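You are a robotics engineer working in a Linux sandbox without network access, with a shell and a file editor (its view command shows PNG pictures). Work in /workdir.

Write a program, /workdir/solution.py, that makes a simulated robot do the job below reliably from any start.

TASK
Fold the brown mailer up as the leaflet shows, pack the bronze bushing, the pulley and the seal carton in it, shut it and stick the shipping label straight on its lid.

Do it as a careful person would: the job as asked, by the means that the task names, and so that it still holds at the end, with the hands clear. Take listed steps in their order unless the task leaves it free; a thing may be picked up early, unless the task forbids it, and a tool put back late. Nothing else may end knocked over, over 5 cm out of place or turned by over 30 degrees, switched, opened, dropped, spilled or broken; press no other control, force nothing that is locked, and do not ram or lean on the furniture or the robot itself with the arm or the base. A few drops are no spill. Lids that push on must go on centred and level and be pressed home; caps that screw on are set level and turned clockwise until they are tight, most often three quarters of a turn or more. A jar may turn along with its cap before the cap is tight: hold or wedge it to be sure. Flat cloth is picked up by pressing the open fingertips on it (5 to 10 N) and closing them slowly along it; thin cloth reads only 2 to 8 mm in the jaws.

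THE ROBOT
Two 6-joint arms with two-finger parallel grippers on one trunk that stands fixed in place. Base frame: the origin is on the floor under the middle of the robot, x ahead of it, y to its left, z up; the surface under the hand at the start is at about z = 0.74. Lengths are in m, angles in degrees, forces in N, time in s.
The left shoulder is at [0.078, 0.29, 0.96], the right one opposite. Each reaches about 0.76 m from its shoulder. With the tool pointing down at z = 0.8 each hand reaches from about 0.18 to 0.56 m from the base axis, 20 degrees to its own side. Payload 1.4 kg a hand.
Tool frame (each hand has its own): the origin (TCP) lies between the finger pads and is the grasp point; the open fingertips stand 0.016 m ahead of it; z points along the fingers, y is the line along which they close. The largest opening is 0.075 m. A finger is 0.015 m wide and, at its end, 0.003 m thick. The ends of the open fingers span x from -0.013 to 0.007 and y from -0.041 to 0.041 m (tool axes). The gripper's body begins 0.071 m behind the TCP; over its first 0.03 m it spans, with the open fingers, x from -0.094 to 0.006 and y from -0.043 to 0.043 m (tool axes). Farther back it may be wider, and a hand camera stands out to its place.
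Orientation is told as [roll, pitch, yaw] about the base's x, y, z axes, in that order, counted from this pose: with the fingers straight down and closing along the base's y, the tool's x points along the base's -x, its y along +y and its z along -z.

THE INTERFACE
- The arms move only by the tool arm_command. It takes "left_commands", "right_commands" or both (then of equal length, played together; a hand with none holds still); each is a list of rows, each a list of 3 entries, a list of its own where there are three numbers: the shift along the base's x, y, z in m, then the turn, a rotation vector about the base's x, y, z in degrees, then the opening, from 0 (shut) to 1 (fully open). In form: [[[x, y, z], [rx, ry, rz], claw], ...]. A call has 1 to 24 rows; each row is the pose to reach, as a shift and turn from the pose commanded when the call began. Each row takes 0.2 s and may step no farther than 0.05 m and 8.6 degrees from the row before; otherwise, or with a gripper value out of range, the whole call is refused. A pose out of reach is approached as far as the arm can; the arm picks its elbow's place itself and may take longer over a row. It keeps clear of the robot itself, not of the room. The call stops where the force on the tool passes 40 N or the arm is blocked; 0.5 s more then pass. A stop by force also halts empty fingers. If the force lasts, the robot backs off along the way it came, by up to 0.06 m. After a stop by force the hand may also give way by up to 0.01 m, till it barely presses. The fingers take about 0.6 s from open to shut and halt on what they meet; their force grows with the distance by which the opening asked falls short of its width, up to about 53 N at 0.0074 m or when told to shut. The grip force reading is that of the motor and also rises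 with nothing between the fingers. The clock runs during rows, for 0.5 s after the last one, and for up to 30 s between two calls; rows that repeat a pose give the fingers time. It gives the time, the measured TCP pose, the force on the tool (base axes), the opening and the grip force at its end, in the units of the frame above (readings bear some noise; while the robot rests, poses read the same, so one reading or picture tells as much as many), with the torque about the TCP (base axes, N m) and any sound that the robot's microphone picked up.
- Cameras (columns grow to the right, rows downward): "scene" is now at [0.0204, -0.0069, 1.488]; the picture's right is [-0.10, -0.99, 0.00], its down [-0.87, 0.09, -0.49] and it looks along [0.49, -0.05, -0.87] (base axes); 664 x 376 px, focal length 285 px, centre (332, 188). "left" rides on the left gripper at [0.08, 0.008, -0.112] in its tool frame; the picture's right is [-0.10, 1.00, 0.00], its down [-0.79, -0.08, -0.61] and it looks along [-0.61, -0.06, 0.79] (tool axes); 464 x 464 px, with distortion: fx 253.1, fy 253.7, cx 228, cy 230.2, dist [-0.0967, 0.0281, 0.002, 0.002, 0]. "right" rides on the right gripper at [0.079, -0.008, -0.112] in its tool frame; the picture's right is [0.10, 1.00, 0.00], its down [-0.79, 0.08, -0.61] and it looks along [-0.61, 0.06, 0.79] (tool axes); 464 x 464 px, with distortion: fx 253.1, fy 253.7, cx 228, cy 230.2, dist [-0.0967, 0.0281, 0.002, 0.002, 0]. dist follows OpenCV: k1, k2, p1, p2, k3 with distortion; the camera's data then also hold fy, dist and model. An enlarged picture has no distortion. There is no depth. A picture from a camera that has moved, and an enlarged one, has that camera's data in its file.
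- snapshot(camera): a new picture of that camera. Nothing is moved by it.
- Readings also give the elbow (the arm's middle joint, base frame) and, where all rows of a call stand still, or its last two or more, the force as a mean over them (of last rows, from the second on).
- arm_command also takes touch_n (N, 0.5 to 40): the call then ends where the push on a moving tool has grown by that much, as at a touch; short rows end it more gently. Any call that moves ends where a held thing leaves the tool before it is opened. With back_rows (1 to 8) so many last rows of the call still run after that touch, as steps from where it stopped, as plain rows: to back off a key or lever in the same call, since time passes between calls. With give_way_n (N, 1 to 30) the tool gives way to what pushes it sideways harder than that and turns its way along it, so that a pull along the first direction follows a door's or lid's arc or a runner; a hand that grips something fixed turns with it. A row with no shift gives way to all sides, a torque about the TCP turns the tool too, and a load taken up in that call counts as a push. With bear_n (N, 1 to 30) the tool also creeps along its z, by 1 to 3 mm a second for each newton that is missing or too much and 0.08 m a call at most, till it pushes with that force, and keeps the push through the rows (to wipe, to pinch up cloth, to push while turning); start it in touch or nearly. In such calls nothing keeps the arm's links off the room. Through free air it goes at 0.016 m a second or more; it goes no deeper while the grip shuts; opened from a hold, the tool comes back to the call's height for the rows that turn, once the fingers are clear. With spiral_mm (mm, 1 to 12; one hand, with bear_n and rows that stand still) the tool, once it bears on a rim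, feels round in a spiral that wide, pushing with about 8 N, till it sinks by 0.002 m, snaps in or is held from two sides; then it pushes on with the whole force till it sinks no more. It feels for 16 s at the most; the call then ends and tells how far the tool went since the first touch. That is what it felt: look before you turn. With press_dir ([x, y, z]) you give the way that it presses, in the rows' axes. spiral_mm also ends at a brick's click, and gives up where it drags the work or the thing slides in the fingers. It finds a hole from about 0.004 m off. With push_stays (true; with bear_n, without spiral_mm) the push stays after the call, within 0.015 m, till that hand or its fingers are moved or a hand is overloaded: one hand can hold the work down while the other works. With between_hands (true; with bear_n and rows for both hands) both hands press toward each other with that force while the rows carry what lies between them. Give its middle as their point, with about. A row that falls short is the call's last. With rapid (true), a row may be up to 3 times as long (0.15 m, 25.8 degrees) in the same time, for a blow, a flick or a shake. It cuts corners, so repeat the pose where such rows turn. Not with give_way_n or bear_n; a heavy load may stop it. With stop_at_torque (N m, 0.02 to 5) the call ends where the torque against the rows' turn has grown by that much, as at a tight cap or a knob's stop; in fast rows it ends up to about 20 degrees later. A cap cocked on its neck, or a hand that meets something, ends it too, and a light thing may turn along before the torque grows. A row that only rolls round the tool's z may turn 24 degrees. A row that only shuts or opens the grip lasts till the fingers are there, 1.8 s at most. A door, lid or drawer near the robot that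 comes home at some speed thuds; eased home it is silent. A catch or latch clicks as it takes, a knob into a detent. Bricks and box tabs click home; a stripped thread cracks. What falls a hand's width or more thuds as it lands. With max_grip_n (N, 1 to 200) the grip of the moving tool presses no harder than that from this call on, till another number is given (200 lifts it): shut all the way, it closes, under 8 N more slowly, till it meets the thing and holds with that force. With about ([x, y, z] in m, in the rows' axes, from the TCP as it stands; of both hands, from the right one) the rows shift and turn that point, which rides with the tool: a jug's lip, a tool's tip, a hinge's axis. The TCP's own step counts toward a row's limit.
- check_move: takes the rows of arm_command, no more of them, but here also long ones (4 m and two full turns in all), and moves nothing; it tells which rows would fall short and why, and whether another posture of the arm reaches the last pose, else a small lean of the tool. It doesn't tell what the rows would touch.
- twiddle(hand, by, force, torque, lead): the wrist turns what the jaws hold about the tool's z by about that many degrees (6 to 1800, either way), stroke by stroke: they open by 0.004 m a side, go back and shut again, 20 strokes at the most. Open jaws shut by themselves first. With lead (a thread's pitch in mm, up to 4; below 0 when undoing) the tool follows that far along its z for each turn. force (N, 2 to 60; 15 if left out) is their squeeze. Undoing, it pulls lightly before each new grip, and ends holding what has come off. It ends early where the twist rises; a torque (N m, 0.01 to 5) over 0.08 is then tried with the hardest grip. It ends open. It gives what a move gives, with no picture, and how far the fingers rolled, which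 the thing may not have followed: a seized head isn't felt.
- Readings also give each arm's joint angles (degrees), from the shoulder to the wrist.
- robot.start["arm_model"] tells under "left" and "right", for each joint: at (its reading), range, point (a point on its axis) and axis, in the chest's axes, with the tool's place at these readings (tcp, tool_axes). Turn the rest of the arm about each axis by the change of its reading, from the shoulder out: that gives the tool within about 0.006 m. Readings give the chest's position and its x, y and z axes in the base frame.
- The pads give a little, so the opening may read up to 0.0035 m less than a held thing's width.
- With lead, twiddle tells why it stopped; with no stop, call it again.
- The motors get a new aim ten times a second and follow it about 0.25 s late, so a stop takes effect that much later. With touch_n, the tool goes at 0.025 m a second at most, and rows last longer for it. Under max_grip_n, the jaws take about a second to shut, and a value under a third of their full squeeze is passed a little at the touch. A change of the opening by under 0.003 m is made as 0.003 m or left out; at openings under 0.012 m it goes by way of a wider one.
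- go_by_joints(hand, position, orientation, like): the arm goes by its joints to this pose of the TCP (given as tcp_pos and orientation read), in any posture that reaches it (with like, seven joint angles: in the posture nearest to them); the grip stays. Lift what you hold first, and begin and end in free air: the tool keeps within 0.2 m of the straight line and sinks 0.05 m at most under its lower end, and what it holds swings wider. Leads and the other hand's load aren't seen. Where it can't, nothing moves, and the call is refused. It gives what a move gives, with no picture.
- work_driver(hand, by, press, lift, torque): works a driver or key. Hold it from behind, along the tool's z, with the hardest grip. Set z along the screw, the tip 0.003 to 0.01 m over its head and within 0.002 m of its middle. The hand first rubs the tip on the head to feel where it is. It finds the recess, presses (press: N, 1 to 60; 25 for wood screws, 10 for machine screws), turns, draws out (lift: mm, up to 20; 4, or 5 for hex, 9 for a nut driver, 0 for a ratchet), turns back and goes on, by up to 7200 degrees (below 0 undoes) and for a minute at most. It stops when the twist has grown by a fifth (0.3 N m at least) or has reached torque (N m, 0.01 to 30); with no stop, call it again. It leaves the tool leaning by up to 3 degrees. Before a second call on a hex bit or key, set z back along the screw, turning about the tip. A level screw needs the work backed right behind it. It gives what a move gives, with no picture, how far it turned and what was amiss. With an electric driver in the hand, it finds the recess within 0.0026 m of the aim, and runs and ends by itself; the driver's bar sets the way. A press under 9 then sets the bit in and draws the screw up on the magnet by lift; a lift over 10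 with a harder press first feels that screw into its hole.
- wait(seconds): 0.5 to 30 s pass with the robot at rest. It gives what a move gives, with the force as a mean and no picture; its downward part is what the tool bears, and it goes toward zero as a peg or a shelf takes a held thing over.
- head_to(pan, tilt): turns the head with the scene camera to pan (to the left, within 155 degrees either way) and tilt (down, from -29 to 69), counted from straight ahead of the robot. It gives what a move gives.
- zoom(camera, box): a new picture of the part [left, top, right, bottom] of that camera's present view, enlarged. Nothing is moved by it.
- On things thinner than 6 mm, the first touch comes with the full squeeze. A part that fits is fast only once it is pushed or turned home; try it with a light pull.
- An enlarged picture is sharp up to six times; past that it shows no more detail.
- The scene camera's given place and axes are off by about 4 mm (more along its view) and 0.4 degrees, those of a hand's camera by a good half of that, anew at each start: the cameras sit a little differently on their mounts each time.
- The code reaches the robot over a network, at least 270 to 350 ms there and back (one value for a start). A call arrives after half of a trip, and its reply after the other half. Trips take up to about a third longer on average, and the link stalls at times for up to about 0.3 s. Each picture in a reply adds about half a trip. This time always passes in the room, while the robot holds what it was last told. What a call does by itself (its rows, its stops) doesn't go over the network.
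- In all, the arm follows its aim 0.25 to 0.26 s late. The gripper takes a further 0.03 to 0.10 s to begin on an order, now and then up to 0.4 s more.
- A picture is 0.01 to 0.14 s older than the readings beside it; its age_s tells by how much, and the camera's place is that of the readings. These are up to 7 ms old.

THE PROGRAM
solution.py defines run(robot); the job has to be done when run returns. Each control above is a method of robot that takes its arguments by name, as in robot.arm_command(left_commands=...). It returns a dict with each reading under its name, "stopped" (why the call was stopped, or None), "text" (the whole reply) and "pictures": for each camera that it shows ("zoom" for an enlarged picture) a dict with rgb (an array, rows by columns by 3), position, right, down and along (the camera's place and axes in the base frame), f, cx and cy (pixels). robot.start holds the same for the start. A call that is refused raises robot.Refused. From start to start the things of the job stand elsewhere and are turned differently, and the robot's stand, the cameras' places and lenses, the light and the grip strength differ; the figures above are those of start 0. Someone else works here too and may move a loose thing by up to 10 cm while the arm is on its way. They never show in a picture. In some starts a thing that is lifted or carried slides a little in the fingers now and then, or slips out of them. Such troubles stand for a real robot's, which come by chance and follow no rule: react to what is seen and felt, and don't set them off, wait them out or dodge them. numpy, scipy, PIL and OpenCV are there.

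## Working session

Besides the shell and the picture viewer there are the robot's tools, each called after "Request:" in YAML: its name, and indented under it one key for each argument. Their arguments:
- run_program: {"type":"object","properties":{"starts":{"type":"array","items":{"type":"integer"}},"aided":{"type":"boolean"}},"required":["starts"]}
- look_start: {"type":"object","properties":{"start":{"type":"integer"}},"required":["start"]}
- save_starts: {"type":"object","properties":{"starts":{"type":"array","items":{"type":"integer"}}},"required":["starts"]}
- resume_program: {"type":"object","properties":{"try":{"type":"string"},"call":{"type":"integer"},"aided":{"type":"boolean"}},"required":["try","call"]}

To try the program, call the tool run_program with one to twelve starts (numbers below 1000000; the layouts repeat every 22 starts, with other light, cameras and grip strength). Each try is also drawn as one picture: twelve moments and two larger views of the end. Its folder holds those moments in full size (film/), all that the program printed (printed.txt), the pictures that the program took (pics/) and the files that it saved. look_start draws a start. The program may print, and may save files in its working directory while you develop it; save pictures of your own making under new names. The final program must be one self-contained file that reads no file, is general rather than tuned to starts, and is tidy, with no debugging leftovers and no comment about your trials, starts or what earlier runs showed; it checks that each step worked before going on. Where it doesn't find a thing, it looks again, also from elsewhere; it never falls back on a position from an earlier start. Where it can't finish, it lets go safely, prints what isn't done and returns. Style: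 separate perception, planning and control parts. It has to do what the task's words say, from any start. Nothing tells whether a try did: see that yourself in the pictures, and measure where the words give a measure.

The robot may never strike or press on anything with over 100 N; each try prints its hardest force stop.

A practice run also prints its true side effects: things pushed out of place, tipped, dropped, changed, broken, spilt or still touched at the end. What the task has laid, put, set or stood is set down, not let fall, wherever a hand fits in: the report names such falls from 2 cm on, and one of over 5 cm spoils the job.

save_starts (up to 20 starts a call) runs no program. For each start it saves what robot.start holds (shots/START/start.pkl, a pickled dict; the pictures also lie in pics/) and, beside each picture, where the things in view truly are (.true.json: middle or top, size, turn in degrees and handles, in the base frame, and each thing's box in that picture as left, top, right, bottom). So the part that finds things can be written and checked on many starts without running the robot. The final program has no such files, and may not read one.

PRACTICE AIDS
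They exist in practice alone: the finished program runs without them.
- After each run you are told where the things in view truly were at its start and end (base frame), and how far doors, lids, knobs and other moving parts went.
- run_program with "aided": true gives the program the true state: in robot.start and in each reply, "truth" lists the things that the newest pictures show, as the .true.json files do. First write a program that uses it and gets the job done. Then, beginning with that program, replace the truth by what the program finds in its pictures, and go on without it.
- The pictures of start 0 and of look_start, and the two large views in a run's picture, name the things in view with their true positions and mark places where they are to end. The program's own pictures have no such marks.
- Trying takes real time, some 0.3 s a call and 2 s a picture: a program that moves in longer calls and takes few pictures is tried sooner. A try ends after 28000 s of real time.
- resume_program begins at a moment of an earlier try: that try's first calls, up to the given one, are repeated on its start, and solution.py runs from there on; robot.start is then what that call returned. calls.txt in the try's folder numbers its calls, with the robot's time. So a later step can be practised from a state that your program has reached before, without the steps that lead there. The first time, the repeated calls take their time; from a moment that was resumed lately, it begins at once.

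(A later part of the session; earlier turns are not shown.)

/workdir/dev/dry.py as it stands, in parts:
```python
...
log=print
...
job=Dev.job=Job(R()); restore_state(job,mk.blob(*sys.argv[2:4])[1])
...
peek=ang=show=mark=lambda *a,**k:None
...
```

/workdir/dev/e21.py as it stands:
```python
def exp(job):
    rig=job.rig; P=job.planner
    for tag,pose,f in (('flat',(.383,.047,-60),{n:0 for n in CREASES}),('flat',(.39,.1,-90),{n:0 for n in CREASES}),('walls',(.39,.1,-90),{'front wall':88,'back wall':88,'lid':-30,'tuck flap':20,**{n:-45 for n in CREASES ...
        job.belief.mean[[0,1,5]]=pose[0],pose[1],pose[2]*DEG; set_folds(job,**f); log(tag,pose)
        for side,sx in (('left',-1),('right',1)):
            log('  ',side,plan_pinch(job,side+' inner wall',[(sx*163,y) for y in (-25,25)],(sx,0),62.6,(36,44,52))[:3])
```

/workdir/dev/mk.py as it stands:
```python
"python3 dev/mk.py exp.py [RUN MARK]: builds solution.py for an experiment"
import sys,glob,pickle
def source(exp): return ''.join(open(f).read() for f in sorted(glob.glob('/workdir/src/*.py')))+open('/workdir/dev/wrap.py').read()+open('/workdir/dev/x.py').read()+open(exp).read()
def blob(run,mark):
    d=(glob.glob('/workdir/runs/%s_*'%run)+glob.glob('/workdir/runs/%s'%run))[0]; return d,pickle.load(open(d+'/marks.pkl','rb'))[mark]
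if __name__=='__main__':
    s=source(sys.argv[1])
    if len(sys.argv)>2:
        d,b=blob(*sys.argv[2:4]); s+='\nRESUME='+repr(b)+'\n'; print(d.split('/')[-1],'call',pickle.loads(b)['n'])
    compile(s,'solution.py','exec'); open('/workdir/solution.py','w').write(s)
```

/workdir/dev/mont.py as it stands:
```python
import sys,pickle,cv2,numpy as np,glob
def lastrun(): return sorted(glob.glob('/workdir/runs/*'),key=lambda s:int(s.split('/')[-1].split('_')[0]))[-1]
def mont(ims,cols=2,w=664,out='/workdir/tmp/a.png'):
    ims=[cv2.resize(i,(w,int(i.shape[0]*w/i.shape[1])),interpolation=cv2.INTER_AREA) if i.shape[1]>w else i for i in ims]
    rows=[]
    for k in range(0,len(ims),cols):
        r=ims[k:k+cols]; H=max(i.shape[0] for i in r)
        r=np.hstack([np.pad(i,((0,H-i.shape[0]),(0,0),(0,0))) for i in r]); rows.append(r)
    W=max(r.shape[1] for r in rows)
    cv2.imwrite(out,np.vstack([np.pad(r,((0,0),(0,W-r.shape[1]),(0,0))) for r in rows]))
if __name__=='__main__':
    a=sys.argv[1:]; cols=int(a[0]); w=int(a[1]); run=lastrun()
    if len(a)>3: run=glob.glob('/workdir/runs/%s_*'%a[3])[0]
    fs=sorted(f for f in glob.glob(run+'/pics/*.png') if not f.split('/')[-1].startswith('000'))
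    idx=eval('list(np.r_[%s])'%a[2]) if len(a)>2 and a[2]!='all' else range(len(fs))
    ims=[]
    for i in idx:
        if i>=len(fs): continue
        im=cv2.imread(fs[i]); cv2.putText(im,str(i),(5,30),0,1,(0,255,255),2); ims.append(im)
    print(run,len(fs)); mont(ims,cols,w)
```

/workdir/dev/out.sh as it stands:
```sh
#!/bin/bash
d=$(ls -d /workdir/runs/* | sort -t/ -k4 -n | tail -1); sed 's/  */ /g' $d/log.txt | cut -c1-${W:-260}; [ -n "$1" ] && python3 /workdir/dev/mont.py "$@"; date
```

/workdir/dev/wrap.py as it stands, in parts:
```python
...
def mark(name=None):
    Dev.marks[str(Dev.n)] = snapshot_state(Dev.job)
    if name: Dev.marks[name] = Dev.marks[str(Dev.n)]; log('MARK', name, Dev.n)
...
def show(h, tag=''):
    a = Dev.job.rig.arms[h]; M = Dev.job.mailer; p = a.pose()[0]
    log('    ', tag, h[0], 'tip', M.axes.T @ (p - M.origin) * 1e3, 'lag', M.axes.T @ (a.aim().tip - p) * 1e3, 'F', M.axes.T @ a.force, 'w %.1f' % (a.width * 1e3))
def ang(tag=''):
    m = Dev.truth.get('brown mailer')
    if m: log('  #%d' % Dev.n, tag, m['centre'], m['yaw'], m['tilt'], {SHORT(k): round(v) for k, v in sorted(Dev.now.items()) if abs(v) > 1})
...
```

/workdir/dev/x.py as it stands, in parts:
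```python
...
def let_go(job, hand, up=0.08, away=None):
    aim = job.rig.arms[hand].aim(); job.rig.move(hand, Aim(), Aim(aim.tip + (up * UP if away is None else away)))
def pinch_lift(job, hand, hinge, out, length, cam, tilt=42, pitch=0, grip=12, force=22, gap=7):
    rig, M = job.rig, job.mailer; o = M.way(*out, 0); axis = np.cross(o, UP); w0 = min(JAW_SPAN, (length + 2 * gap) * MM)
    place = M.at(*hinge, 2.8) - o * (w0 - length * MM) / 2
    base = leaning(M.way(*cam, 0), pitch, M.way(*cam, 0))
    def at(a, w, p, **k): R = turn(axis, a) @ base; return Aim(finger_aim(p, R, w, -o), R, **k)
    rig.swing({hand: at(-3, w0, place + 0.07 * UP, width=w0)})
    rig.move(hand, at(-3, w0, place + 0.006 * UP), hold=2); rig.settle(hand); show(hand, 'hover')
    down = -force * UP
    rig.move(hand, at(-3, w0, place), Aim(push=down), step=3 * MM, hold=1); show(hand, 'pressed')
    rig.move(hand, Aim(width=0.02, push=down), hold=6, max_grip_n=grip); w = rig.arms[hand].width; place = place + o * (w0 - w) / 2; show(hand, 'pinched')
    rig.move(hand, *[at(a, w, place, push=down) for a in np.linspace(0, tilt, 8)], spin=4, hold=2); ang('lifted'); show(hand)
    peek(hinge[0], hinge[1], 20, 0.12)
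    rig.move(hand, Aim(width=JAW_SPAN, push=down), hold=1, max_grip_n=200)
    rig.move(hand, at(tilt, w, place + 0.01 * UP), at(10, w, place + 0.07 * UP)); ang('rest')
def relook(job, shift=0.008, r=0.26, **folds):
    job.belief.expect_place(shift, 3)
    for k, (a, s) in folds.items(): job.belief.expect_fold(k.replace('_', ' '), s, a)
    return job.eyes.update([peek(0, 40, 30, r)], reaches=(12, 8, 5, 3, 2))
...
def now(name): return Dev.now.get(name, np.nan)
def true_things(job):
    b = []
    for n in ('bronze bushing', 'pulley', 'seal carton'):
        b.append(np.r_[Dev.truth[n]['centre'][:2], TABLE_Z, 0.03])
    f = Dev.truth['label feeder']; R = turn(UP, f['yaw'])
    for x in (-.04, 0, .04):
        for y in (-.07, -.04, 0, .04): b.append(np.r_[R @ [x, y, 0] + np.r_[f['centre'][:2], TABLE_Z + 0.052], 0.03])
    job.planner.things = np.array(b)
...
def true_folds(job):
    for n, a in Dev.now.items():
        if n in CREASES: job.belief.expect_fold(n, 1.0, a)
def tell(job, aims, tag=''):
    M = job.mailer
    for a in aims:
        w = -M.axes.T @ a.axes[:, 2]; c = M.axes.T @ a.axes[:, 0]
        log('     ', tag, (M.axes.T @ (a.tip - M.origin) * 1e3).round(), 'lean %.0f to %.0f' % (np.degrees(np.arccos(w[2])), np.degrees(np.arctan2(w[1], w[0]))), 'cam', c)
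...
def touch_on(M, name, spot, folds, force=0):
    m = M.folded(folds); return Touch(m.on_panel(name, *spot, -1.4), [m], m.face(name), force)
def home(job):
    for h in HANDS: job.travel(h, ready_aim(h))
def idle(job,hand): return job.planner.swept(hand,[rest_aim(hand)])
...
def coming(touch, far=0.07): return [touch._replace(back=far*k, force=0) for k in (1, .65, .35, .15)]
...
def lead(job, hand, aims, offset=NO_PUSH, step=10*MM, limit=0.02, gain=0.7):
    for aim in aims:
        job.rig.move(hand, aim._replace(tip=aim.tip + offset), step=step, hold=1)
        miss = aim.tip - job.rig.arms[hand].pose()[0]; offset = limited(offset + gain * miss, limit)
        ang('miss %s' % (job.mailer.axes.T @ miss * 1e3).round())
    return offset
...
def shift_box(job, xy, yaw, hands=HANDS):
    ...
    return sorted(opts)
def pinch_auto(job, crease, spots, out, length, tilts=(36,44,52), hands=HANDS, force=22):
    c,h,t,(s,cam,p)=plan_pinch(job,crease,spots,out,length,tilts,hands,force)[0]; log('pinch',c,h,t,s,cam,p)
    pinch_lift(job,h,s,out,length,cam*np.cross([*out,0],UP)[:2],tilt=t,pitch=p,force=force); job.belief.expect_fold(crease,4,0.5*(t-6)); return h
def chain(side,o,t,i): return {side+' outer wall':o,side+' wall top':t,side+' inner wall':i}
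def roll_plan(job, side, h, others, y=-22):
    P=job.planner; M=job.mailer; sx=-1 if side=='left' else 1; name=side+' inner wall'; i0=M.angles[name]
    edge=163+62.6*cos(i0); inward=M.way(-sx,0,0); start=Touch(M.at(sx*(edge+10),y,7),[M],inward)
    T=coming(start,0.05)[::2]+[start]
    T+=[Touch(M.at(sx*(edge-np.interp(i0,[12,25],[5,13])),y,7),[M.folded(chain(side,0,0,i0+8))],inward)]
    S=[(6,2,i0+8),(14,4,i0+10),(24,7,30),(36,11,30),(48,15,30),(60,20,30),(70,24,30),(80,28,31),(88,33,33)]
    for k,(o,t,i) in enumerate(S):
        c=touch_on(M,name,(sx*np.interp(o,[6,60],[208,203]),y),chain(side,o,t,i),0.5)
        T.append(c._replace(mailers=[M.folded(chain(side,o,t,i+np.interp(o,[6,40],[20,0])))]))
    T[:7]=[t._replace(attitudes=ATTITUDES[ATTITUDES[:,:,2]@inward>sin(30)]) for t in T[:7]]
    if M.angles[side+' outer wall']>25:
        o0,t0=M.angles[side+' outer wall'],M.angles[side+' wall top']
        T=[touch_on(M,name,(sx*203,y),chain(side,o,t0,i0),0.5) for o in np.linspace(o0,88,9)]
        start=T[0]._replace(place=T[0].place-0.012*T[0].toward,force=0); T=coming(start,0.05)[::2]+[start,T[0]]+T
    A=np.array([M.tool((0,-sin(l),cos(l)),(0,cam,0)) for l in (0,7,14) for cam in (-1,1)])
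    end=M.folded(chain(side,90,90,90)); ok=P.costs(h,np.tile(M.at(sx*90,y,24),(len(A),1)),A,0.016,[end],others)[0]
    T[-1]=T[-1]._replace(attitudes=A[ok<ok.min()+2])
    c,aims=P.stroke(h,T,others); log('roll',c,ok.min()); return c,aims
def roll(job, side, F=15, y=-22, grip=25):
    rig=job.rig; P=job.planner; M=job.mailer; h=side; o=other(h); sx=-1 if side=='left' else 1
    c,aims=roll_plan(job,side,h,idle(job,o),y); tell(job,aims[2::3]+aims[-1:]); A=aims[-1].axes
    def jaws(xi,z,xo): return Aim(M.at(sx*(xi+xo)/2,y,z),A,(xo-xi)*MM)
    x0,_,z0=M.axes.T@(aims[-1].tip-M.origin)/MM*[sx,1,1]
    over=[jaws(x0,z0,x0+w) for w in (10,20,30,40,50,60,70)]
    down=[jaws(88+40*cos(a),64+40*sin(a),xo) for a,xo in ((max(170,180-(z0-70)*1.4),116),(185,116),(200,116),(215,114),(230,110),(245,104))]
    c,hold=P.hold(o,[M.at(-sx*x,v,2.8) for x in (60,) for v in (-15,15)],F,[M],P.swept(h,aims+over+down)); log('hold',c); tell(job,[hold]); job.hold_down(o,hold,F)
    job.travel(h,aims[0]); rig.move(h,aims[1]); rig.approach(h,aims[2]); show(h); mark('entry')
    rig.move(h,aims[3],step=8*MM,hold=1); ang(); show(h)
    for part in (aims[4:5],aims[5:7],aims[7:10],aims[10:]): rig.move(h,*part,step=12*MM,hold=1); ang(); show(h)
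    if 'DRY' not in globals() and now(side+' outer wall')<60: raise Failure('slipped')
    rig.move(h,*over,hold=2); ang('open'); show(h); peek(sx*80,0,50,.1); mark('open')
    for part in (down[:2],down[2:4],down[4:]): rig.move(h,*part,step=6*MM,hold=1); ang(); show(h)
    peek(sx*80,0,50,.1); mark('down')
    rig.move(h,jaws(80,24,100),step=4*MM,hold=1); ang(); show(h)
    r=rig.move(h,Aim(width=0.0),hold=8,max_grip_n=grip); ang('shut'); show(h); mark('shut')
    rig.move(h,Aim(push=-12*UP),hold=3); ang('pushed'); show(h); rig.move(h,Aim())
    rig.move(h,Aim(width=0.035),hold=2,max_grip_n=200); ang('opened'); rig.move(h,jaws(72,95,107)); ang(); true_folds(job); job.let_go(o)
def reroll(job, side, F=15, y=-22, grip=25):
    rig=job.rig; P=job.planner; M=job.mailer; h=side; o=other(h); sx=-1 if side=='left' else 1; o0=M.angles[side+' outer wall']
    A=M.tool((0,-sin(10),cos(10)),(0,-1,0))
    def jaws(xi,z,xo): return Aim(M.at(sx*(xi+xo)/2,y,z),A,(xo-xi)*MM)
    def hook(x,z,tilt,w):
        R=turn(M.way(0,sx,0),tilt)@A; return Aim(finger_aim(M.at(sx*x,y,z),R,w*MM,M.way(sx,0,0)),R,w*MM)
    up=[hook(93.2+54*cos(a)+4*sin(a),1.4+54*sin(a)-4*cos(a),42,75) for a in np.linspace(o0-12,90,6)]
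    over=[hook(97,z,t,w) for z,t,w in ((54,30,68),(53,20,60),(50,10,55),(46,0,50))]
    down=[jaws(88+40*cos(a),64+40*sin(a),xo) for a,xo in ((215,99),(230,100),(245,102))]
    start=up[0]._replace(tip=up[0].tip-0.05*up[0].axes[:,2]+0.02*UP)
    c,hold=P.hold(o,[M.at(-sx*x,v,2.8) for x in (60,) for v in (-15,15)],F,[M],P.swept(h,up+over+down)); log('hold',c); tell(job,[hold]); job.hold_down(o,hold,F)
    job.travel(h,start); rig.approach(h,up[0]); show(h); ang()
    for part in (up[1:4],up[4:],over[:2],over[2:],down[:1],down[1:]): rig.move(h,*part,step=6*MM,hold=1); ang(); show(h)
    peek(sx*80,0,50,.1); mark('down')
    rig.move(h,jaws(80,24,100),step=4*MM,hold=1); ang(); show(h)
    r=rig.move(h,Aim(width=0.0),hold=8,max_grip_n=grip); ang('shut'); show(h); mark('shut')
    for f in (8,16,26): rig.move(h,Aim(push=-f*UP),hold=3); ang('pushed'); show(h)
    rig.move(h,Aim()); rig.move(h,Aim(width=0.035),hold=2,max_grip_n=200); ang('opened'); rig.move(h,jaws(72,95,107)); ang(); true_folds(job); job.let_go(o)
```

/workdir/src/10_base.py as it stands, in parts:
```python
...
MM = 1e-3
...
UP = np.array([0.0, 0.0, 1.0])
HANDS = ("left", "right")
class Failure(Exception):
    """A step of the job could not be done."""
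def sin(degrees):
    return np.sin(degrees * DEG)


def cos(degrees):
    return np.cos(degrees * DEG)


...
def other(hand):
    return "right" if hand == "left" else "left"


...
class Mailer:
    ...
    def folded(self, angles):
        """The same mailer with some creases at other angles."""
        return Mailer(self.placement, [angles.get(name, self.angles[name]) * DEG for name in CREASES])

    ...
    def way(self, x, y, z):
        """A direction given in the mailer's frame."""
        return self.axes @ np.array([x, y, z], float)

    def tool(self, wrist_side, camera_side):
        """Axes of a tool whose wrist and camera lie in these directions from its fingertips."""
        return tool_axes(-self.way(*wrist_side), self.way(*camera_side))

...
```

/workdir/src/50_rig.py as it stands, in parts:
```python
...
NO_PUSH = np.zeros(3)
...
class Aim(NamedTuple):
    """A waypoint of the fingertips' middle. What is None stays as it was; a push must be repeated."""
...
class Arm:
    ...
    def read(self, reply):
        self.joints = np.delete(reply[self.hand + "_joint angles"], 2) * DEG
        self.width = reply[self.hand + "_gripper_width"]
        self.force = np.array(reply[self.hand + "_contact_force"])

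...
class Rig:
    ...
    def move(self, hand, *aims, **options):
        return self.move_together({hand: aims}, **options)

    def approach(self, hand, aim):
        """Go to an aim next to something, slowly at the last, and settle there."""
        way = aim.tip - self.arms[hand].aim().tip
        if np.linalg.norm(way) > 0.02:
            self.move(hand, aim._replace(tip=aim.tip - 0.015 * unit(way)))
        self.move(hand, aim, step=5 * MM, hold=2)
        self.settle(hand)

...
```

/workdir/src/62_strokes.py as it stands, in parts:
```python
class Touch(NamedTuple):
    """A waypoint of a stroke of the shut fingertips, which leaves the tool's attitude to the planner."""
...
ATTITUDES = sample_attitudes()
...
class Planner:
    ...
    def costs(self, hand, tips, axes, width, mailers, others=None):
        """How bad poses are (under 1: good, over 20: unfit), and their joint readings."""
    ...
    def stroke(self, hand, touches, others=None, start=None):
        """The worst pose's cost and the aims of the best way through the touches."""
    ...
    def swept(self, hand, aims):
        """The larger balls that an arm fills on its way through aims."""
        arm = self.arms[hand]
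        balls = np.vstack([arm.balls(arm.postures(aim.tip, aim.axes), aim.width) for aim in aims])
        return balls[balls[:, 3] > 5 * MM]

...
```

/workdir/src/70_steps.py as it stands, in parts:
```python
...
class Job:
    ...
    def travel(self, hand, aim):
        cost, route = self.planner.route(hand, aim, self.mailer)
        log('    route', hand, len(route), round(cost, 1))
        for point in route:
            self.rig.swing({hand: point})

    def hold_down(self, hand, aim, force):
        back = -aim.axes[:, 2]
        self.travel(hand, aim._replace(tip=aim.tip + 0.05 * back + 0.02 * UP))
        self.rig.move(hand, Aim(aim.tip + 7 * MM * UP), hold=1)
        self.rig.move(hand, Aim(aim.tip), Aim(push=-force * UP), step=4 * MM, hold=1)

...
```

```bash
cd /workdir && python3 - <<'E'
import re
s=open('dev/x.py').read()
a=s.index("def roll_plan"); b=s.index("    A=np.array([M.tool((0,-sin(l),cos(l)),(0,cam,0))")
s=s[:a]+'''def roll_plan(job, side, h, others, y=-22):
    P=job.planner; M=job.mailer; sx=-1 if side=='left' else 1; name=side+' inner wall'; t0=M.angles[name]+M.angles[side+' wall top']
    edge=156.3+69.3*cos(t0); inward=M.way(-sx,0,0); start=Touch(M.at(sx*(edge+10),y,7),[M],inward)
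    T=coming(start,0.05)[::2]+[start]
    T+=[Touch(M.at(sx*(edge-np.interp(t0,[12,25],[5,13])),y,7),[M.folded(chain(side,0,t0+8,0))],inward)]
    S=[(6,t0+8),(14,t0+12),(24,35),(36,39),(48,43),(60,48),(70,52),(80,57),(88,63)]
    for k,(o,t) in enumerate(S):
        c=touch_on(M,name,(sx*np.interp(o,[6,60],[208,203]),y),chain(side,o,t-5,5),0.5)
        T.append(c._replace(mailers=[M.folded(chain(side,o,t-5+np.interp(o,[6,40],[20,0]),5))]))
    T[:7]=[t._replace(attitudes=ATTITUDES[ATTITUDES[:,:,2]@inward>sin(30)]) for t in T[:7]]
'''+s[b:]
a=s.index("def reroll"); s=s[:a]
s=s.replace("    rig.move(h,Aim(push=-12*UP),hold=3); ang('pushed'); show(h); rig.move(h,Aim())\n","")
open('dev/x.py','w').write(s)
open('dev/e21.py','w').write('''def exp(job):
    true_things(job); shift_box(job,(.385,.135),-90); home(job); relook(job); mark('shifted')
    pinch_auto(job,'right wall top',[(157.3,-28),(157.3,28)],(1,0),69.3); home(job); relook(job,0.003); mark('pinched')
    roll(job,'right'); home(job); peek(0,0,30,.15); mark('rolled')
''')
E
python3 dev/dry.py dev/e21.py 052 trimmed 2>&1 | cut -c1-160 | grep -v 'tip \[' | tail -32; python3 dev/mk.py dev/e21.py 052 trimmed
```

```text
shift 0.0 left -40 -1 0
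    route left 1 0.0
    route left 1 0.0
    route right 1 0.0
pinch 15.2 right 36 (157.3, -28) 1 20
    route left 1 0.0
    route right 1 0.0
roll 0.4778103665039005 0.3347356364279787
       [236. -23.   5.] lean 31 to 12 cam [ 0.3 -1.  -0. ]
       [197. -20.  47.] lean 31 to 12 cam [ 0.  -1.   0.1]
       [139. -20.  95.] lean 25 to -8 cam [-0.  -1.  -0.1]
       [ 74. -18.  98.] lean 13 to -80 cam [-0.  -1.  -0.2]
       [ 58. -18.  90.] lean 14 to -90 cam [ 0.  -1.  -0.2]
hold 3.510516706235695
       [-55.  17.   6.] lean 27 to -146 cam [-0.9 -0.  -0.4]
    route left 1 0.0
    route right 1 0.1
   ! 289 ['right'] 7 rows gap 40 margin 29 low 169 [array([48.5, 42.5, 76. , 54.2, 99.8, 48. ])]
   ! 290 ['right'] 6 rows gap 21 margin 34 low 139 [array([ 49.4,  46.6,  75.7,  50.5, 100. ,  48.9])]
   ! 291 ['right'] 4 rows gap 21 margin 38 low 120 [array([49.2, 47.8, 78.3, 46.7, 99.9, 48.7])]
   ! 292 ['right'] 3 rows gap 27 margin 42 low 107 [array([48.9, 48.6, 80.1, 44.1, 99.9, 48.5])]
   ! 293 ['right'] 2 rows gap 37 margin 44 low 103 [array([48.7, 48.5, 81.1, 43.1, 99.9, 48.3])]
   ! 294 ['right'] 1 rows gap 39 margin 45 low 103 [array([48.7, 48.5, 81.1, 43.1, 99.9, 48.3])]
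   ! 295 ['right'] 1 rows gap 38 margin 45 low 103 [array([48.7, 48.5, 81.1, 43.1, 99.9, 48.3])]
    route left 1 0.0
    route right 1 0.0
ok 299
052_start5 call 259
```

Request:
resume_program:
  try: "052_start5"
  call: 259
  aided: true

```text
start 5: the program ran to its end; ended at 800 s after 51 calls; force stops 0; side effects: none; picture: runs/056_start5/film.png
truly, at the start (base frame, m): brown mailer middle [0.353, 0.16, 0.741], turned -91.0 degrees; bronze bushing middle [0.293, 0.471, 0.749], turned 61.0 degrees; brown mailer inside top [0.357, 0.16, 0.743], turned -91.0 degrees; pulley middle [0.457, 0.446, 0.748], turned 45.0 degrees; seal carton middle [0.604, 0.357, 0.748], turned 109.0 degrees; shipping label middle [0.375, -0.267, 0.815], turned -94.0 degrees; label feeder middle [0.423, -0.27, 0.777], turned -94.0 degrees; brown mailer left front ear middle [0.274, 0.275, 0.741], turned to -0.0 degrees (shut 90.0, open 0.0); brown mailer left outer wall middle [0.356, 0.285, 0.741], turned to -0.0 degrees (shut 90.0, open 0.0); brown mailer left wall top middle [0.357, 0.32, 0.741], turned to -0.0 degrees (shut 90.0, open 0.0); brown mailer left inner wall middle [0.358, 0.354, 0.741], turned to -0.0 degrees (shut 90.0, open 0.0); brown mailer front wall middle [0.27, 0.162, 0.741], turned to 0.0 degrees (shut 90.0, open 0.0); brown mailer left back ear middle [0.437, 0.271, 0.741], turned to 0.0 degrees (shut 90.0, open 0.0); brown mailer back wall middle [0.436, 0.158, 0.741], turned to -0.0 degrees (shut 90.0, open 0.0); brown mailer right front ear middle [0.269, 0.05, 0.741], turned to -0.0 degrees (shut 90.0, open 0.0); brown mailer left lid wing middle [0.52, 0.261, 0.741], turned to 0.0 degrees (shut 90.0, open 0.0)
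truly, at the end (base frame, m): brown mailer middle [0.374, 0.134, 0.741], turned -91.0 degrees; bronze bushing middle [0.293, 0.471, 0.749], turned 61.0 degrees; brown mailer inside top [0.378, 0.134, 0.743], turned -91.0 degrees; pulley middle [0.457, 0.446, 0.748], turned 45.0 degrees; seal carton middle [0.604, 0.357, 0.748], turned 109.0 degrees; shipping label middle [0.375, -0.267, 0.815], turned -94.0 degrees; brown mailer left lid wing middle [0.444, 0.233, 0.855], turned to 42.2 degrees (shut 90.0, open 0.0); brown mailer left front ear middle [0.346, 0.222, 0.772], turned to 95.4 degrees (shut 90.0, open 0.0); brown mailer left inner wall middle [0.376, 0.328, 0.742], turned to -0.0 degrees (shut 90.0, open 0.0); label feeder middle [0.423, -0.27, 0.777], turned -94.0 degrees; brown mailer left wall top middle [0.376, 0.294, 0.742], turned to -0.0 degrees (shut 90.0, open 0.0); brown mailer left back ear middle [0.406, 0.223, 0.773], turned to 93.2 degrees (shut 90.0, open 0.0); brown mailer left outer wall middle [0.376, 0.259, 0.742], turned to 0.0 degrees (shut 90.0, open 0.0); brown mailer front wall middle [0.323, 0.135, 0.773], turned to 89.6 degrees (shut 90.0, open 0.0); brown mailer lid middle [0.456, 0.133, 0.847], turned to -29.4 degrees (shut 90.0, open 0.0); brown mailer tuck flap middle [0.49, 0.133, 0.915], turned to 17.4 degrees (shut 90.0, open 0.0)
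truly, parts that move: brown mailer left front ear turns from 90 (shut) to 0 (open) degrees: -0 at the start, -0 to 97.2 on the way, 95.4 at the end; brown mailer left outer wall turns from 90 (shut) to 0 (open) degrees: -0 at the start, -0 to 0.2 on the way, 0 at the end; brown mailer left wall top turns from 90 (shut) to 0 (open) degrees: -0 at the start, -0 to -0 on the way, -0 at the end; brown mailer left inner wall turns from 90 (shut) to 0 (open) degrees: -0 at the start, -0 to -0 on the way, -0 at the end; brown mailer front wall turns from 90 (shut) to 0 (open) degrees: 0 at the start, 0 to 89.6 on the way, 89.6 at the end; brown mailer left back ear turns from 90 (shut) to 0 (open) degrees: 0 at the start, 0 to 94 on the way, 93.2 at the end; brown mailer back wall turns from 90 (shut) to 0 (open) degrees: -0 at the start, -0 to 87.2 on the way, 86.9 at the end; brown mailer right front ear turns from 90 (shut) to 0 (open) degrees: -0 at the start, -0 to 101.6 on the way, 88.9 at the end
```

```bash
cd /workdir && dev/out.sh 3 440 all | sed -n '/MARK shifted/,$p' | sed -e "s/'bw': 8., //; s/'lbe': 9., 'lfe': 9., //; s/'lW': 42, //; s/'l': -30, //" | cut -c1-150
```

```text
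MARK shifted 272
pinch 15.3 right 36 (157.3, -28) 1 20
 hover r tip [191.3 -27.9 6.7] lag [ 0.6 -0.1 0.1] F [-0. 0.1 1.2] w 74.9
 pressed r tip [193.6 -28.9 1. ] lag [-1.8 0.9 -0.1] F [-1.1 -2.1 27.9] w 74.7
 pinched r tip [195.2 -29.2 0.5] lag [-3.4 1.2 0.3] F [ 1.6 -1.3 28.1] w 69.0
 #278 lifted [0.374, 0.13, 0.742] -90.0 0 {'fw': 90, 'l': -29, 'rbe': 96, 'rfe': 97, 'rI': 39}
 r tip [184.2 -30.3 25.3] lag [ 1.2 2.3 -2.2] F [ 3.7 -1.8 25.5] w 61.6
 #281 rest [0.374, 0.134, 0.742] -91.0 0 {'fw': 90, 'lfe': 97, 'rbe': 96, 'rfe': 98, 'rI': 16}
 route left 1 0.0
 route right 1 0.0
 #284 pic2 scene fit 0.87 [383.9 135. ] -90.7 {'fw': 91, 'l': -31, 'tf': 16, 'lfe': 96, 'lbe': 94, 'lW': 43, 'rfe': 98, 'rbe': 96, 'rT': 14}
MARK pinched 284
roll 0.45657326979706114 0.23612701990536417
 [237. -24. 5.] lean 31 to 13 cam [ 0.3 -1. -0. ]
 [197. -20. 47.] lean 31 to 13 cam [ 0. -1. 0.1]
 [139. -20. 95.] lean 25 to -7 cam [-0. -1. -0.1]
 [ 74. -18. 98.] lean 13 to -79 cam [ 0. -1. -0.2]
 [ 58. -18. 90.] lean 14 to -90 cam [-0. -1. -0.2]
hold 2.514463173976377
 [-55. 17. 6.] lean 27 to -154 cam [-0.9 -0. -0.4]
 route left 1 0.0
 route right 1 0.1
 r tip [236.1 -23.8 5. ] lag [0.4 0.3 0.3] F [ 0.6 -1.4 0.7] w 0.0
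MARK entry 291
 #292 [0.374, 0.134, 0.741] -91.0 0 {'fw': 90, 'rI': 14}
 r tip [222.3 -23. 4. ] lag [-3. 1.8 1.4] F [ 3.4 -3.8 2.5] w 0.0
 #293 [0.374, 0.134, 0.741] -91.0 0 {'fw': 90, 'rI': 30, 'rT': 7}
 r tip [211.6 -22.4 28.3] lag [-6.9 3.1 0.8] F [ 3.4 0.1 -1.4] w 0.0
 #294 [0.374, 0.134, 0.741] -91.0 0 {'fw': 90, 'rI': 41, 'rO': 12, 'rT': 13}
 r tip [185.1 -22.4 64.4] lag [-4.3 2.2 2.9] F [ 1.1 -0.2 -1.4] w 0.0
 #295 [0.375, 0.134, 0.741] -91.0 0 {'fw': 90, 'rfe': 98, 'rI': 38, 'rO': 61, 'rT': 11}
 r tip [115.1 -22. 101.3] lag [-0. 2.4 -0.7] F [ 3.3 -2.7 0.7] w 0.0
 #296 [0.375, 0.134, 0.741] -91.0 0 {'fw': 90, 'rbe': 96, 'rfe': 98, 'rI': 42, 'rO': 91, 'rT': 14}
 r tip [ 68.9 -17.7 88.1] lag [-10.7 0.1 1.8] F [ 5.6 -3.5 0.4] w 0.0
 #297 open [0.375, 0.134, 0.741] -91.0 0 {'fw': 90, 'rbe': 96, 'rfe': 98, 'rI': 47, 'rO': 90, 'rT': 18}
 r tip [ 86.8 -18.1 93.6] lag [ 6.4 -3.9 -3.6] F [-4.4 2.4 0.6] w 69.7
MARK open 298
 #299 [0.375, 0.134, 0.741] -91.0 0 {'fw': 90, 'rbe': 96, 'rfe': 98, 'rI': 82, 'rO': 91, 'rT': 20}
 r tip [ 79.6 -20.9 62.5] lag [ 2.5 -1.1 -2. ] F [0.5 0. 2. ] w 66.7
 #300 [0.375, 0.134, 0.741] -91.0 0 {'fw': 90, 'rbe': 96, 'rfe': 98, 'rI': 103, 'rO': 91, 'rT': 20}
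 r tip [ 79.5 -20.1 46.3] lag [ 5.1 -1.9 -5.2] F [0.1 0.3 2.7] w 59.1
 #301 [0.375, 0.134, 0.741] -91.0 0 {'fw': 90, 'rbe': 90, 'rfe': 92, 'rI': 129, 'rO': 89, 'rT': 17}
 r tip [ 81.1 -19. 33.2] lag [ 6.5 -3. -5.5] F [-0.2 -0.2 2.9] w 30.8
MARK down 302
 #303 [0.375, 0.134, 0.741] -91.0 0 {'fw': 90, 'rbe': 90, 'rfe': 90, 'rI': 134, 'rO': 90, 'rT': 26}
 r tip [ 85.4 -18.4 29.6] lag [ 4.6 -3.6 -5.6] F [-1.2 1. 7. ] w 20.3
 #304 shut [0.375, 0.134, 0.741] -91.0 0 {'fw': 90, 'rbe': 90, 'rfe': 90, 'rI': 126, 'rO': 90, 'rT': 49}
 r tip [ 89.3 -19.1 27.1] lag [ 0.7 -2.9 -3.1] F [0.8 0.4 6.6] w 10.8
MARK shut 304
 #305 opened [0.375, 0.134, 0.741] -91.0 0 {'fw': 90, 'rbe': 90, 'rfe': 90, 'rI': 117, 'rO': 89, 'rT': 37}
 #306 [0.375, 0.134, 0.741] -91.0 0 {'fw': 90, 'rbe': 89, 'rfe': 89, 'rI': 74, 'rO': 52, 'rT': 23}
 route left 1 0.0
 route right 1 0.0
MARK rolled 310
calls 310 real 107 s
/workdir/runs/056_start5 6
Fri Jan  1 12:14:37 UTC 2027
```

```bash
cd /workdir && python3 - <<'E'
s=open('dev/x.py').read()
s=s.replace("def pinch_lift(job, hand, hinge, out, length, cam, tilt=42, pitch=0, grip=12, force=22, gap=7):","def pinch_lift(job, hand, hinge, out, length, cam, tilt=42, pitch=0, grip=12, force=22, gap=7, inward=0):")
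s=s.replace("""    rig.move(hand, *[at(a, w, place, push=down) for a in np.linspace(0, tilt, 8)], spin=4, hold=2); ang('lifted'); show(hand)
""","""    rig.move(hand, *[at(a, w, place, push=down - inward * o) for a in np.linspace(0, tilt, 6)], spin=8, hold=1); ang('lifted'); show(hand)
""")
s=s.replace("def pinch_auto(job, crease, spots, out, length, tilts=(36,44,52), hands=HANDS, force=22):","def pinch_auto(job, crease, spots, out, length, tilts=(36,44,52), hands=HANDS, force=22, **k):").replace("tilt=t,pitch=p,force=force);","tilt=t,pitch=p,force=force,**k);")
open('dev/x.py','w').write(s)
open('dev/e21.py','w').write('''def exp(job):
    pinch_auto(job,'right wall top',[(154.8,-28),(154.8,28)],(1,0),69.3,grip=6,inward=3); home(job); relook(job,0.003); mark('pinched')
    if now('right wall top')>8: roll(job,'right'); home(job); peek(0,0,30,.15); mark('rolled')
''')
E
python3 dev/mk.py dev/e21.py 056 shifted
cat > dev/o.sh <<'E'
#!/bin/bash
# compact log
dev/out.sh "$@" | sed -e "s/'//g; s/: /=/g; s/, / /g" | grep -v '^ *route .* 0\.[0-9]$' | cut -c1-${W:-170}
E
chmod +x dev/o.sh
```

```text
056_start5 call 272
```

Request:
resume_program:
  try: "056_start5"
  call: 272
  aided: true

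```text
start 5: the program ran to its end; ended at 747 s after 14 calls; force stops 0; side effects: none; picture: runs/057_start5/film.png
truly, at the start (base frame, m): brown mailer middle [0.353, 0.16, 0.741], turned -91.0 degrees; bronze bushing middle [0.293, 0.471, 0.749], turned 61.0 degrees; brown mailer inside top [0.357, 0.16, 0.743], turned -91.0 degrees; pulley middle [0.457, 0.446, 0.748], turned 45.0 degrees; seal carton middle [0.604, 0.357, 0.748], turned 109.0 degrees; shipping label middle [0.375, -0.267, 0.815], turned -94.0 degrees; label feeder middle [0.423, -0.27, 0.777], turned -94.0 degrees; brown mailer left front ear middle [0.274, 0.275, 0.741], turned to -0.0 degrees (shut 90.0, open 0.0); brown mailer left outer wall middle [0.356, 0.285, 0.741], turned to -0.0 degrees (shut 90.0, open 0.0); brown mailer left wall top middle [0.357, 0.32, 0.741], turned to -0.0 degrees (shut 90.0, open 0.0); brown mailer left inner wall middle [0.358, 0.354, 0.741], turned to -0.0 degrees (shut 90.0, open 0.0); brown mailer front wall middle [0.27, 0.162, 0.741], turned to 0.0 degrees (shut 90.0, open 0.0); brown mailer left back ear middle [0.437, 0.271, 0.741], turned to 0.0 degrees (shut 90.0, open 0.0); brown mailer back wall middle [0.436, 0.158, 0.741], turned to -0.0 degrees (shut 90.0, open 0.0); brown mailer right front ear middle [0.269, 0.05, 0.741], turned to -0.0 degrees (shut 90.0, open 0.0); brown mailer left lid wing middle [0.52, 0.261, 0.741], turned to 0.0 degrees (shut 90.0, open 0.0)
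truly, at the end (base frame, m): brown mailer middle [0.375, 0.134, 0.742], turned -91.0 degrees; bronze bushing middle [0.293, 0.471, 0.749], turned 61.0 degrees; brown mailer inside top [0.379, 0.134, 0.743], turned -91.0 degrees; pulley middle [0.457, 0.446, 0.748], turned 45.0 degrees; seal carton middle [0.604, 0.357, 0.748], turned 109.0 degrees; shipping label middle [0.375, -0.267, 0.815], turned -94.0 degrees; brown mailer left lid wing middle [0.445, 0.232, 0.855], turned to 42.2 degrees (shut 90.0, open 0.0); brown mailer left front ear middle [0.346, 0.221, 0.772], turned to 97.0 degrees (shut 90.0, open 0.0); label feeder middle [0.423, -0.27, 0.777], turned -94.0 degrees; brown mailer left inner wall middle [0.377, 0.327, 0.742], turned to -0.0 degrees (shut 90.0, open 0.0); brown mailer left wall top middle [0.377, 0.294, 0.742], turned to -0.0 degrees (shut 90.0, open 0.0); brown mailer left back ear middle [0.406, 0.222, 0.773], turned to 93.9 degrees (shut 90.0, open 0.0); brown mailer left outer wall middle [0.376, 0.259, 0.742], turned to 0.1 degrees (shut 90.0, open 0.0); brown mailer front wall middle [0.323, 0.134, 0.773], turned to 89.5 degrees (shut 90.0, open 0.0); brown mailer lid middle [0.457, 0.133, 0.846], turned to -29.4 degrees (shut 90.0, open 0.0); brown mailer tuck flap middle [0.491, 0.132, 0.915], turned to 17.4 degrees (shut 90.0, open 0.0)
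truly, parts that move: brown mailer left front ear turns from 90 (shut) to 0 (open) degrees: -0 at the start, -0 to 97.2 on the way, 97 at the end; brown mailer left outer wall turns from 90 (shut) to 0 (open) degrees: -0 at the start, -0 to 0.2 on the way, 0.1 at the end; brown mailer left wall top turns from 90 (shut) to 0 (open) degrees: -0 at the start, -0 to -0 on the way, -0 at the end; brown mailer left inner wall turns from 90 (shut) to 0 (open) degrees: -0 at the start, -0 to -0 on the way, -0 at the end; brown mailer front wall turns from 90 (shut) to 0 (open) degrees: 0 at the start, 0 to 89.5 on the way, 89.5 at the end; brown mailer left back ear turns from 90 (shut) to 0 (open) degrees: 0 at the start, 0 to 94 on the way, 93.9 at the end; brown mailer back wall turns from 90 (shut) to 0 (open) degrees: -0 at the start, -0 to 87.2 on the way, 86.7 at the end; brown mailer right front ear turns from 90 (shut) to 0 (open) degrees: -0 at the start, -0 to 97.5 on the way, 97.4 at the end
```

```bash
cd /workdir && dev/o.sh 3 440 all
```

```text
pinch 18.1 right 36 (154.8 28) 1 40
 hover r tip [189. 29.3 7.9] lag [ 0.4 -1.3 -1.1] F [0.2 0.7 1.8] w 74.9
 pressed r tip [192.5 27.6 2.8] lag [-3.1 0.4 -2. ] F [-0.3 -3. 27.3] w 74.7
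 pinched r tip [193. 27.5 2.7] lag [-3.7 0.6 -1.8] F [-0.3 -2.5 26.1] w 72.4
 #280 lifted [0.375 0.134 0.742] -91.0 0 {bw=87 fw=90 lW=42 l=-29 rbe=96 rfe=97 rI=38}
 r tip [181.8 27.1 26.5] lag [ 0.8 0.9 -2.4] F [ 5.3 -2.5 25.3] w 59.1
 #283 rest [0.375 0.134 0.742] -91.0 0 {bw=87 fw=90 lW=42 l=-29 rbe=96 rfe=97 rI=15}
 #286 pic1 scene fit 0.83 [384.1 134.7] -90.7 {fw=91 bw=87 l=-31 tf=16 lfe=97 lbe=94 lW=43 rfe=98 rbe=96 rT=13}
MARK pinched 286
calls 286 real 32 s
/workdir/runs/057_start5 3
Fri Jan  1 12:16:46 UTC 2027
```

```bash
cd /workdir && sed -n '/^def limited/,/^def fold_reached/p' dev/x.py && python3 - <<'E'
s=open('dev/x.py').read()
a=s.index("def roll_plan")
s=s[:a]+'''def roll_plan(job, side, h, others, y=-22):
    P=job.planner; M=job.mailer; sx=-1 if side=='left' else 1; name=side+' inner wall'; i0=M.angles[name]+M.angles[side+' wall top']
    edge=163+62.6*cos(i0); inward=M.way(-sx,0,0); start=Touch(M.at(sx*(edge+10),y,7),[M],inward)
    T=coming(start,0.05)[::2]+[start]
    T+=[Touch(M.at(sx*(edge-np.interp(i0,[12,25],[5,13])),y,7),[M.folded(chain(side,0,0,i0+8))],inward)]
    S=[(6,2,i0+8,45),(14,4,i0+10,45),(24,7,30,44),(36,10,32,41),(48,12,34,37),(60,14,36,32),(70,16,36,27),(80,19,36,22),(88,22,36,18)]
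    for o,t,i,r in S:
        c=touch_on(M,name,(sx*(163+r),y),chain(side,o,t,i),40/r)
        T.append(c._replace(mailers=[M.folded(chain(side,o,t,i+np.interp(o,[6,40],[20,0])))]))
    T[:7]=[t._replace(attitudes=ATTITUDES[ATTITUDES[:,:,2]@inward>sin(30)]) for t in T[:7]]
    A=np.array([M.tool((0,-sin(l),cos(l)),(0,cam,0)) for l in (0,7,14) for cam in (-1,1)])
    end=M.folded(chain(side,90,90,90)); ok=P.costs(h,np.tile(M.at(sx*90,y,24),(len(A),1)),A,0.016,[end],others)[0]
    T[-1]=T[-1]._replace(attitudes=A[ok<ok.min()+2])
    c,aims=P.stroke(h,T,others); log('roll',c,ok.min()); return c,aims
def roll(job, side, F=20, y=-22, grip=25):
    rig=job.rig; P=job.planner; M=job.mailer; h=side; o=other(h); sx=-1 if side=='left' else 1
    c,aims=roll_plan(job,side,h,idle(job,o),y); tell(job,aims[2::3]+aims[-1:]); A=aims[-1].axes
    def jaws(xi,z,xo,fx=0,fz=0): return Aim(M.at(sx*(xi+xo)/2,y,z),A,(xo-xi)*MM,M.way(sx*fx,0,fz))
    x0,_,z0=M.axes.T@(aims[-1].tip-M.origin)/MM*[sx,1,1]
    over=[jaws(x0,z0,x0+w,-1.5,-2) for w in (12,24,36)]
    press=[jaws(x,z,112,-1.5,fz) for x,z,fz in ((78,76,-4),(78,69,-5),(77,62,-5))]
    down=[jaws(x,z,xo,fx,fz) for x,z,xo,fx,fz in ((72,54,110,0,-3),(68,44,108,0,-2),(70,34,104,0,-1),(76,25,102,0,0))]
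    c,hold=P.hold(o,[M.at(-sx*x,v,2.8) for x in (50,) for v in (-15,15)],F,[M],P.swept(h,aims+over+press+down)); log('hold',c); tell(job,[hold]); job.hold_down(o,hold,F)
    job.travel(h,aims[0]); rig.move(h,aims[1]); rig.approach(h,aims[2]); show(h); mark('entry')
    rig.move(h,aims[3],step=8*MM,hold=1); ang(); show(h)
    for part in (aims[4:5],aims[5:7],aims[7:10],aims[10:]): rig.move(h,*part,step=12*MM,hold=1); ang(); show(h)
    if 'DRY' not in globals() and now(side+' outer wall')<60: raise Failure('slipped')
    rig.move(h,*over,hold=1); ang('open'); show(h); mark('open')
    off=NO_PUSH
    for a in press:
        off=lead(job,h,[a],off,step=4*MM); ang('press'); show(h)
    peek(sx*80,0,50,.1); mark('pressed')
    for part in (down[:1],down[1:2],down[2:]): rig.move(h,*part,step=6*MM,hold=1); ang(); show(h)
    peek(sx*80,0,50,.1); mark('down')
    rig.move(h,jaws(80,24,100),step=4*MM,hold=1); ang(); show(h)
    r=rig.move(h,Aim(width=0.0),hold=8,max_grip_n=grip); ang('shut'); show(h); mark('shut')
    rig.move(h,Aim(width=0.035),hold=2,max_grip_n=200); ang('opened'); rig.move(h,jaws(72,95,107)); ang(); true_folds(job); job.let_go(o)
'''
open('dev/x.py','w').write(s)
open('dev/e21.py','w').write('''def exp(job):
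    roll(job,'right'); home(job); peek(0,0,30,.15); mark('rolled')
''')
E
python3 dev/dry.py dev/e21.py 057 pinched 2>&1 | cut -c1-100 | grep -v 'tip \[' | tail -22; python3 dev/mk.py dev/e21.py 057 pinched
```

```text
def limited(v, size): return v * min(1, size / max(np.linalg.norm(v), 1e-9))
def lead(job, hand, aims, offset=NO_PUSH, step=10*MM, limit=0.02, gain=0.7):
    for aim in aims:
        job.rig.move(hand, aim._replace(tip=aim.tip + offset), step=step, hold=1)
        miss = aim.tip - job.rig.arms[hand].pose()[0]; offset = limited(offset + gain * miss, limit)
        ang('miss %s' % (job.mailer.axes.T @ miss * 1e3).round())
    return offset
def fold_reached(job, hand, crease):
       [237. -24.   5.] lean 31 to 13 cam [ 0.3 -1.  -0. ]
       [198. -20.  46.] lean 31 to 13 cam [ 0.  -1.   0.1]
       [140. -21.  90.] lean 31 to 13 cam [ 0.  -1.   0.1]
       [ 91. -21.  86.] lean 9 to 6 cam [ 0. -1.  0.]
       [ 82. -19.  82.] lean 7 to -90 cam [-0.  -1.  -0.1]
hold 0.24836407185110435
       [-45. -14.   5.] lean 23 to -177 cam [-0.9 -0.3 -0.4]
    route left 1 0.0
    route right 1 0.1
   ! 300 ['right'] 2 rows gap 39 margin 29 low 148 [array([46.4, 48.6, 70.4, 58.3, 94.5, 47.3])]
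   ! 301 ['right'] 2 rows gap 37 margin 30 low 141 [array([46.5, 49.2, 71. , 57.2, 94.5, 47.4])]
   ! 302 ['right'] 2 rows gap 33 margin 31 low 133 [array([46.7, 50.4, 70.6, 56.4, 94.5, 47.6])]
   ! 303 ['right'] 2 rows gap 28 margin 32 low 124 [array([47. , 51.7, 70.5, 55.2, 94.5, 47.9])]
   ! 304 ['right'] 4 rows gap 26 margin 34 low 105 [array([46.9, 53.1, 72.2, 52. , 94.5, 47.8])]
   ! 305 ['right'] 1 rows gap 29 margin 36 low 104 [array([46.8, 53.1, 72.6, 51.6, 94.5, 47.7])]
   ! 306 ['right'] 1 rows gap 29 margin 36 low 104 [array([46.8, 53.1, 72.6, 51.6, 94.5, 47.7])]
   ! 307 ['right'] 1 rows gap 29 margin 36 low 104 [array([46.8, 53.1, 72.6, 51.6, 94.5, 47.7])]
   ! 308 ['right'] 4 rows gap 30 margin 24 low 122 [array([46.9, 48.1, 65. , 64.2, 94.5, 47.8])]
   ! 309 ['left'] 10 rows gap 39 margin 45 low 75 [array([ 12.2,  20.1, 115.3,  42.6,  69. , -59.3])
    route left 1 0.0
    route right 1 0.0
ok 311
057_start5 call 286
```

Request:
resume_program:
  try: "057_start5"
  call: 286
  aided: true

```text
start 5: the program ran to its end; ended at 793 s after 25 calls; force stops 0; side effects: mp box is still touched; mp box right side is still touched; mp box right inner is still touched; picture: runs/058_start5/film.png
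truly, at the start (base frame, m): brown mailer middle [0.353, 0.16, 0.741], turned -91.0 degrees; bronze bushing middle [0.293, 0.471, 0.749], turned 61.0 degrees; brown mailer inside top [0.357, 0.16, 0.743], turned -91.0 degrees; pulley middle [0.457, 0.446, 0.748], turned 45.0 degrees; seal carton middle [0.604, 0.357, 0.748], turned 109.0 degrees; shipping label middle [0.375, -0.267, 0.815], turned -94.0 degrees; label feeder middle [0.423, -0.27, 0.777], turned -94.0 degrees; brown mailer left front ear middle [0.274, 0.275, 0.741], turned to -0.0 degrees (shut 90.0, open 0.0); brown mailer left outer wall middle [0.356, 0.285, 0.741], turned to -0.0 degrees (shut 90.0, open 0.0); brown mailer left wall top middle [0.357, 0.32, 0.741], turned to -0.0 degrees (shut 90.0, open 0.0); brown mailer left inner wall middle [0.358, 0.354, 0.741], turned to -0.0 degrees (shut 90.0, open 0.0); brown mailer front wall middle [0.27, 0.162, 0.741], turned to 0.0 degrees (shut 90.0, open 0.0); brown mailer left back ear middle [0.437, 0.271, 0.741], turned to 0.0 degrees (shut 90.0, open 0.0); brown mailer back wall middle [0.436, 0.158, 0.741], turned to -0.0 degrees (shut 90.0, open 0.0); brown mailer right front ear middle [0.269, 0.05, 0.741], turned to -0.0 degrees (shut 90.0, open 0.0); brown mailer left lid wing middle [0.52, 0.261, 0.741], turned to 0.0 degrees (shut 90.0, open 0.0)
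truly, at the end (base frame, m): brown mailer middle [0.375, 0.134, 0.742], turned -91.0 degrees; bronze bushing middle [0.293, 0.471, 0.749], turned 61.0 degrees; brown mailer inside top [0.379, 0.134, 0.743], turned -91.0 degrees; pulley middle [0.457, 0.446, 0.748], turned 45.0 degrees; seal carton middle [0.604, 0.357, 0.748], turned 109.0 degrees; brown mailer right front ear middle [0.345, 0.044, 0.772], turned to 89.9 degrees (shut 90.0, open 0.0); brown mailer right inner wall middle [0.374, 0.054, 0.776], turned to 86.6 degrees (shut 90.0, open 0.0); brown mailer right outer wall middle [0.374, 0.041, 0.773], turned to 90.3 degrees (shut 90.0, open 0.0); brown mailer right wall top middle [0.374, 0.044, 0.805], turned to 80.3 degrees (shut 90.0, open 0.0); brown mailer left front ear middle [0.347, 0.221, 0.772], turned to 97.0 degrees (shut 90.0, open 0.0); brown mailer right back ear middle [0.405, 0.043, 0.773], turned to 89.9 degrees (shut 90.0, open 0.0); brown mailer left back ear middle [0.407, 0.222, 0.773], turned to 93.8 degrees (shut 90.0, open 0.0); brown mailer front wall middle [0.323, 0.134, 0.773], turned to 89.5 degrees (shut 90.0, open 0.0); brown mailer left outer wall middle [0.376, 0.259, 0.742], turned to 0.0 degrees (shut 90.0, open 0.0); brown mailer back wall middle [0.428, 0.133, 0.773], turned to 86.7 degrees (shut 90.0, open 0.0); brown mailer left wall top middle [0.377, 0.293, 0.742], turned to -0.0 degrees (shut 90.0, open 0.0)
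truly, parts that move: brown mailer left front ear turns from 90 (shut) to 0 (open) degrees: -0 at the start, -0 to 97.2 on the way, 97 at the end; brown mailer left outer wall turns from 90 (shut) to 0 (open) degrees: -0 at the start, -0 to 0.1 on the way, 0 at the end; brown mailer left wall top turns from 90 (shut) to 0 (open) degrees: -0 at the start, -0 to -0 on the way, -0 at the end; brown mailer left inner wall turns from 90 (shut) to 0 (open) degrees: -0 at the start, -0 to -0 on the way, -0 at the end; brown mailer front wall turns from 90 (shut) to 0 (open) degrees: 0 at the start, 0 to 89.5 on the way, 89.5 at the end; brown mailer left back ear turns from 90 (shut) to 0 (open) degrees: 0 at the start, 0 to 94 on the way, 93.8 at the end; brown mailer back wall turns from 90 (shut) to 0 (open) degrees: -0 at the start, -0 to 86.9 on the way, 86.7 at the end; brown mailer right front ear turns from 90 (shut) to 0 (open) degrees: -0 at the start, -0 to 97.5 on the way, 89.9 at the end
```

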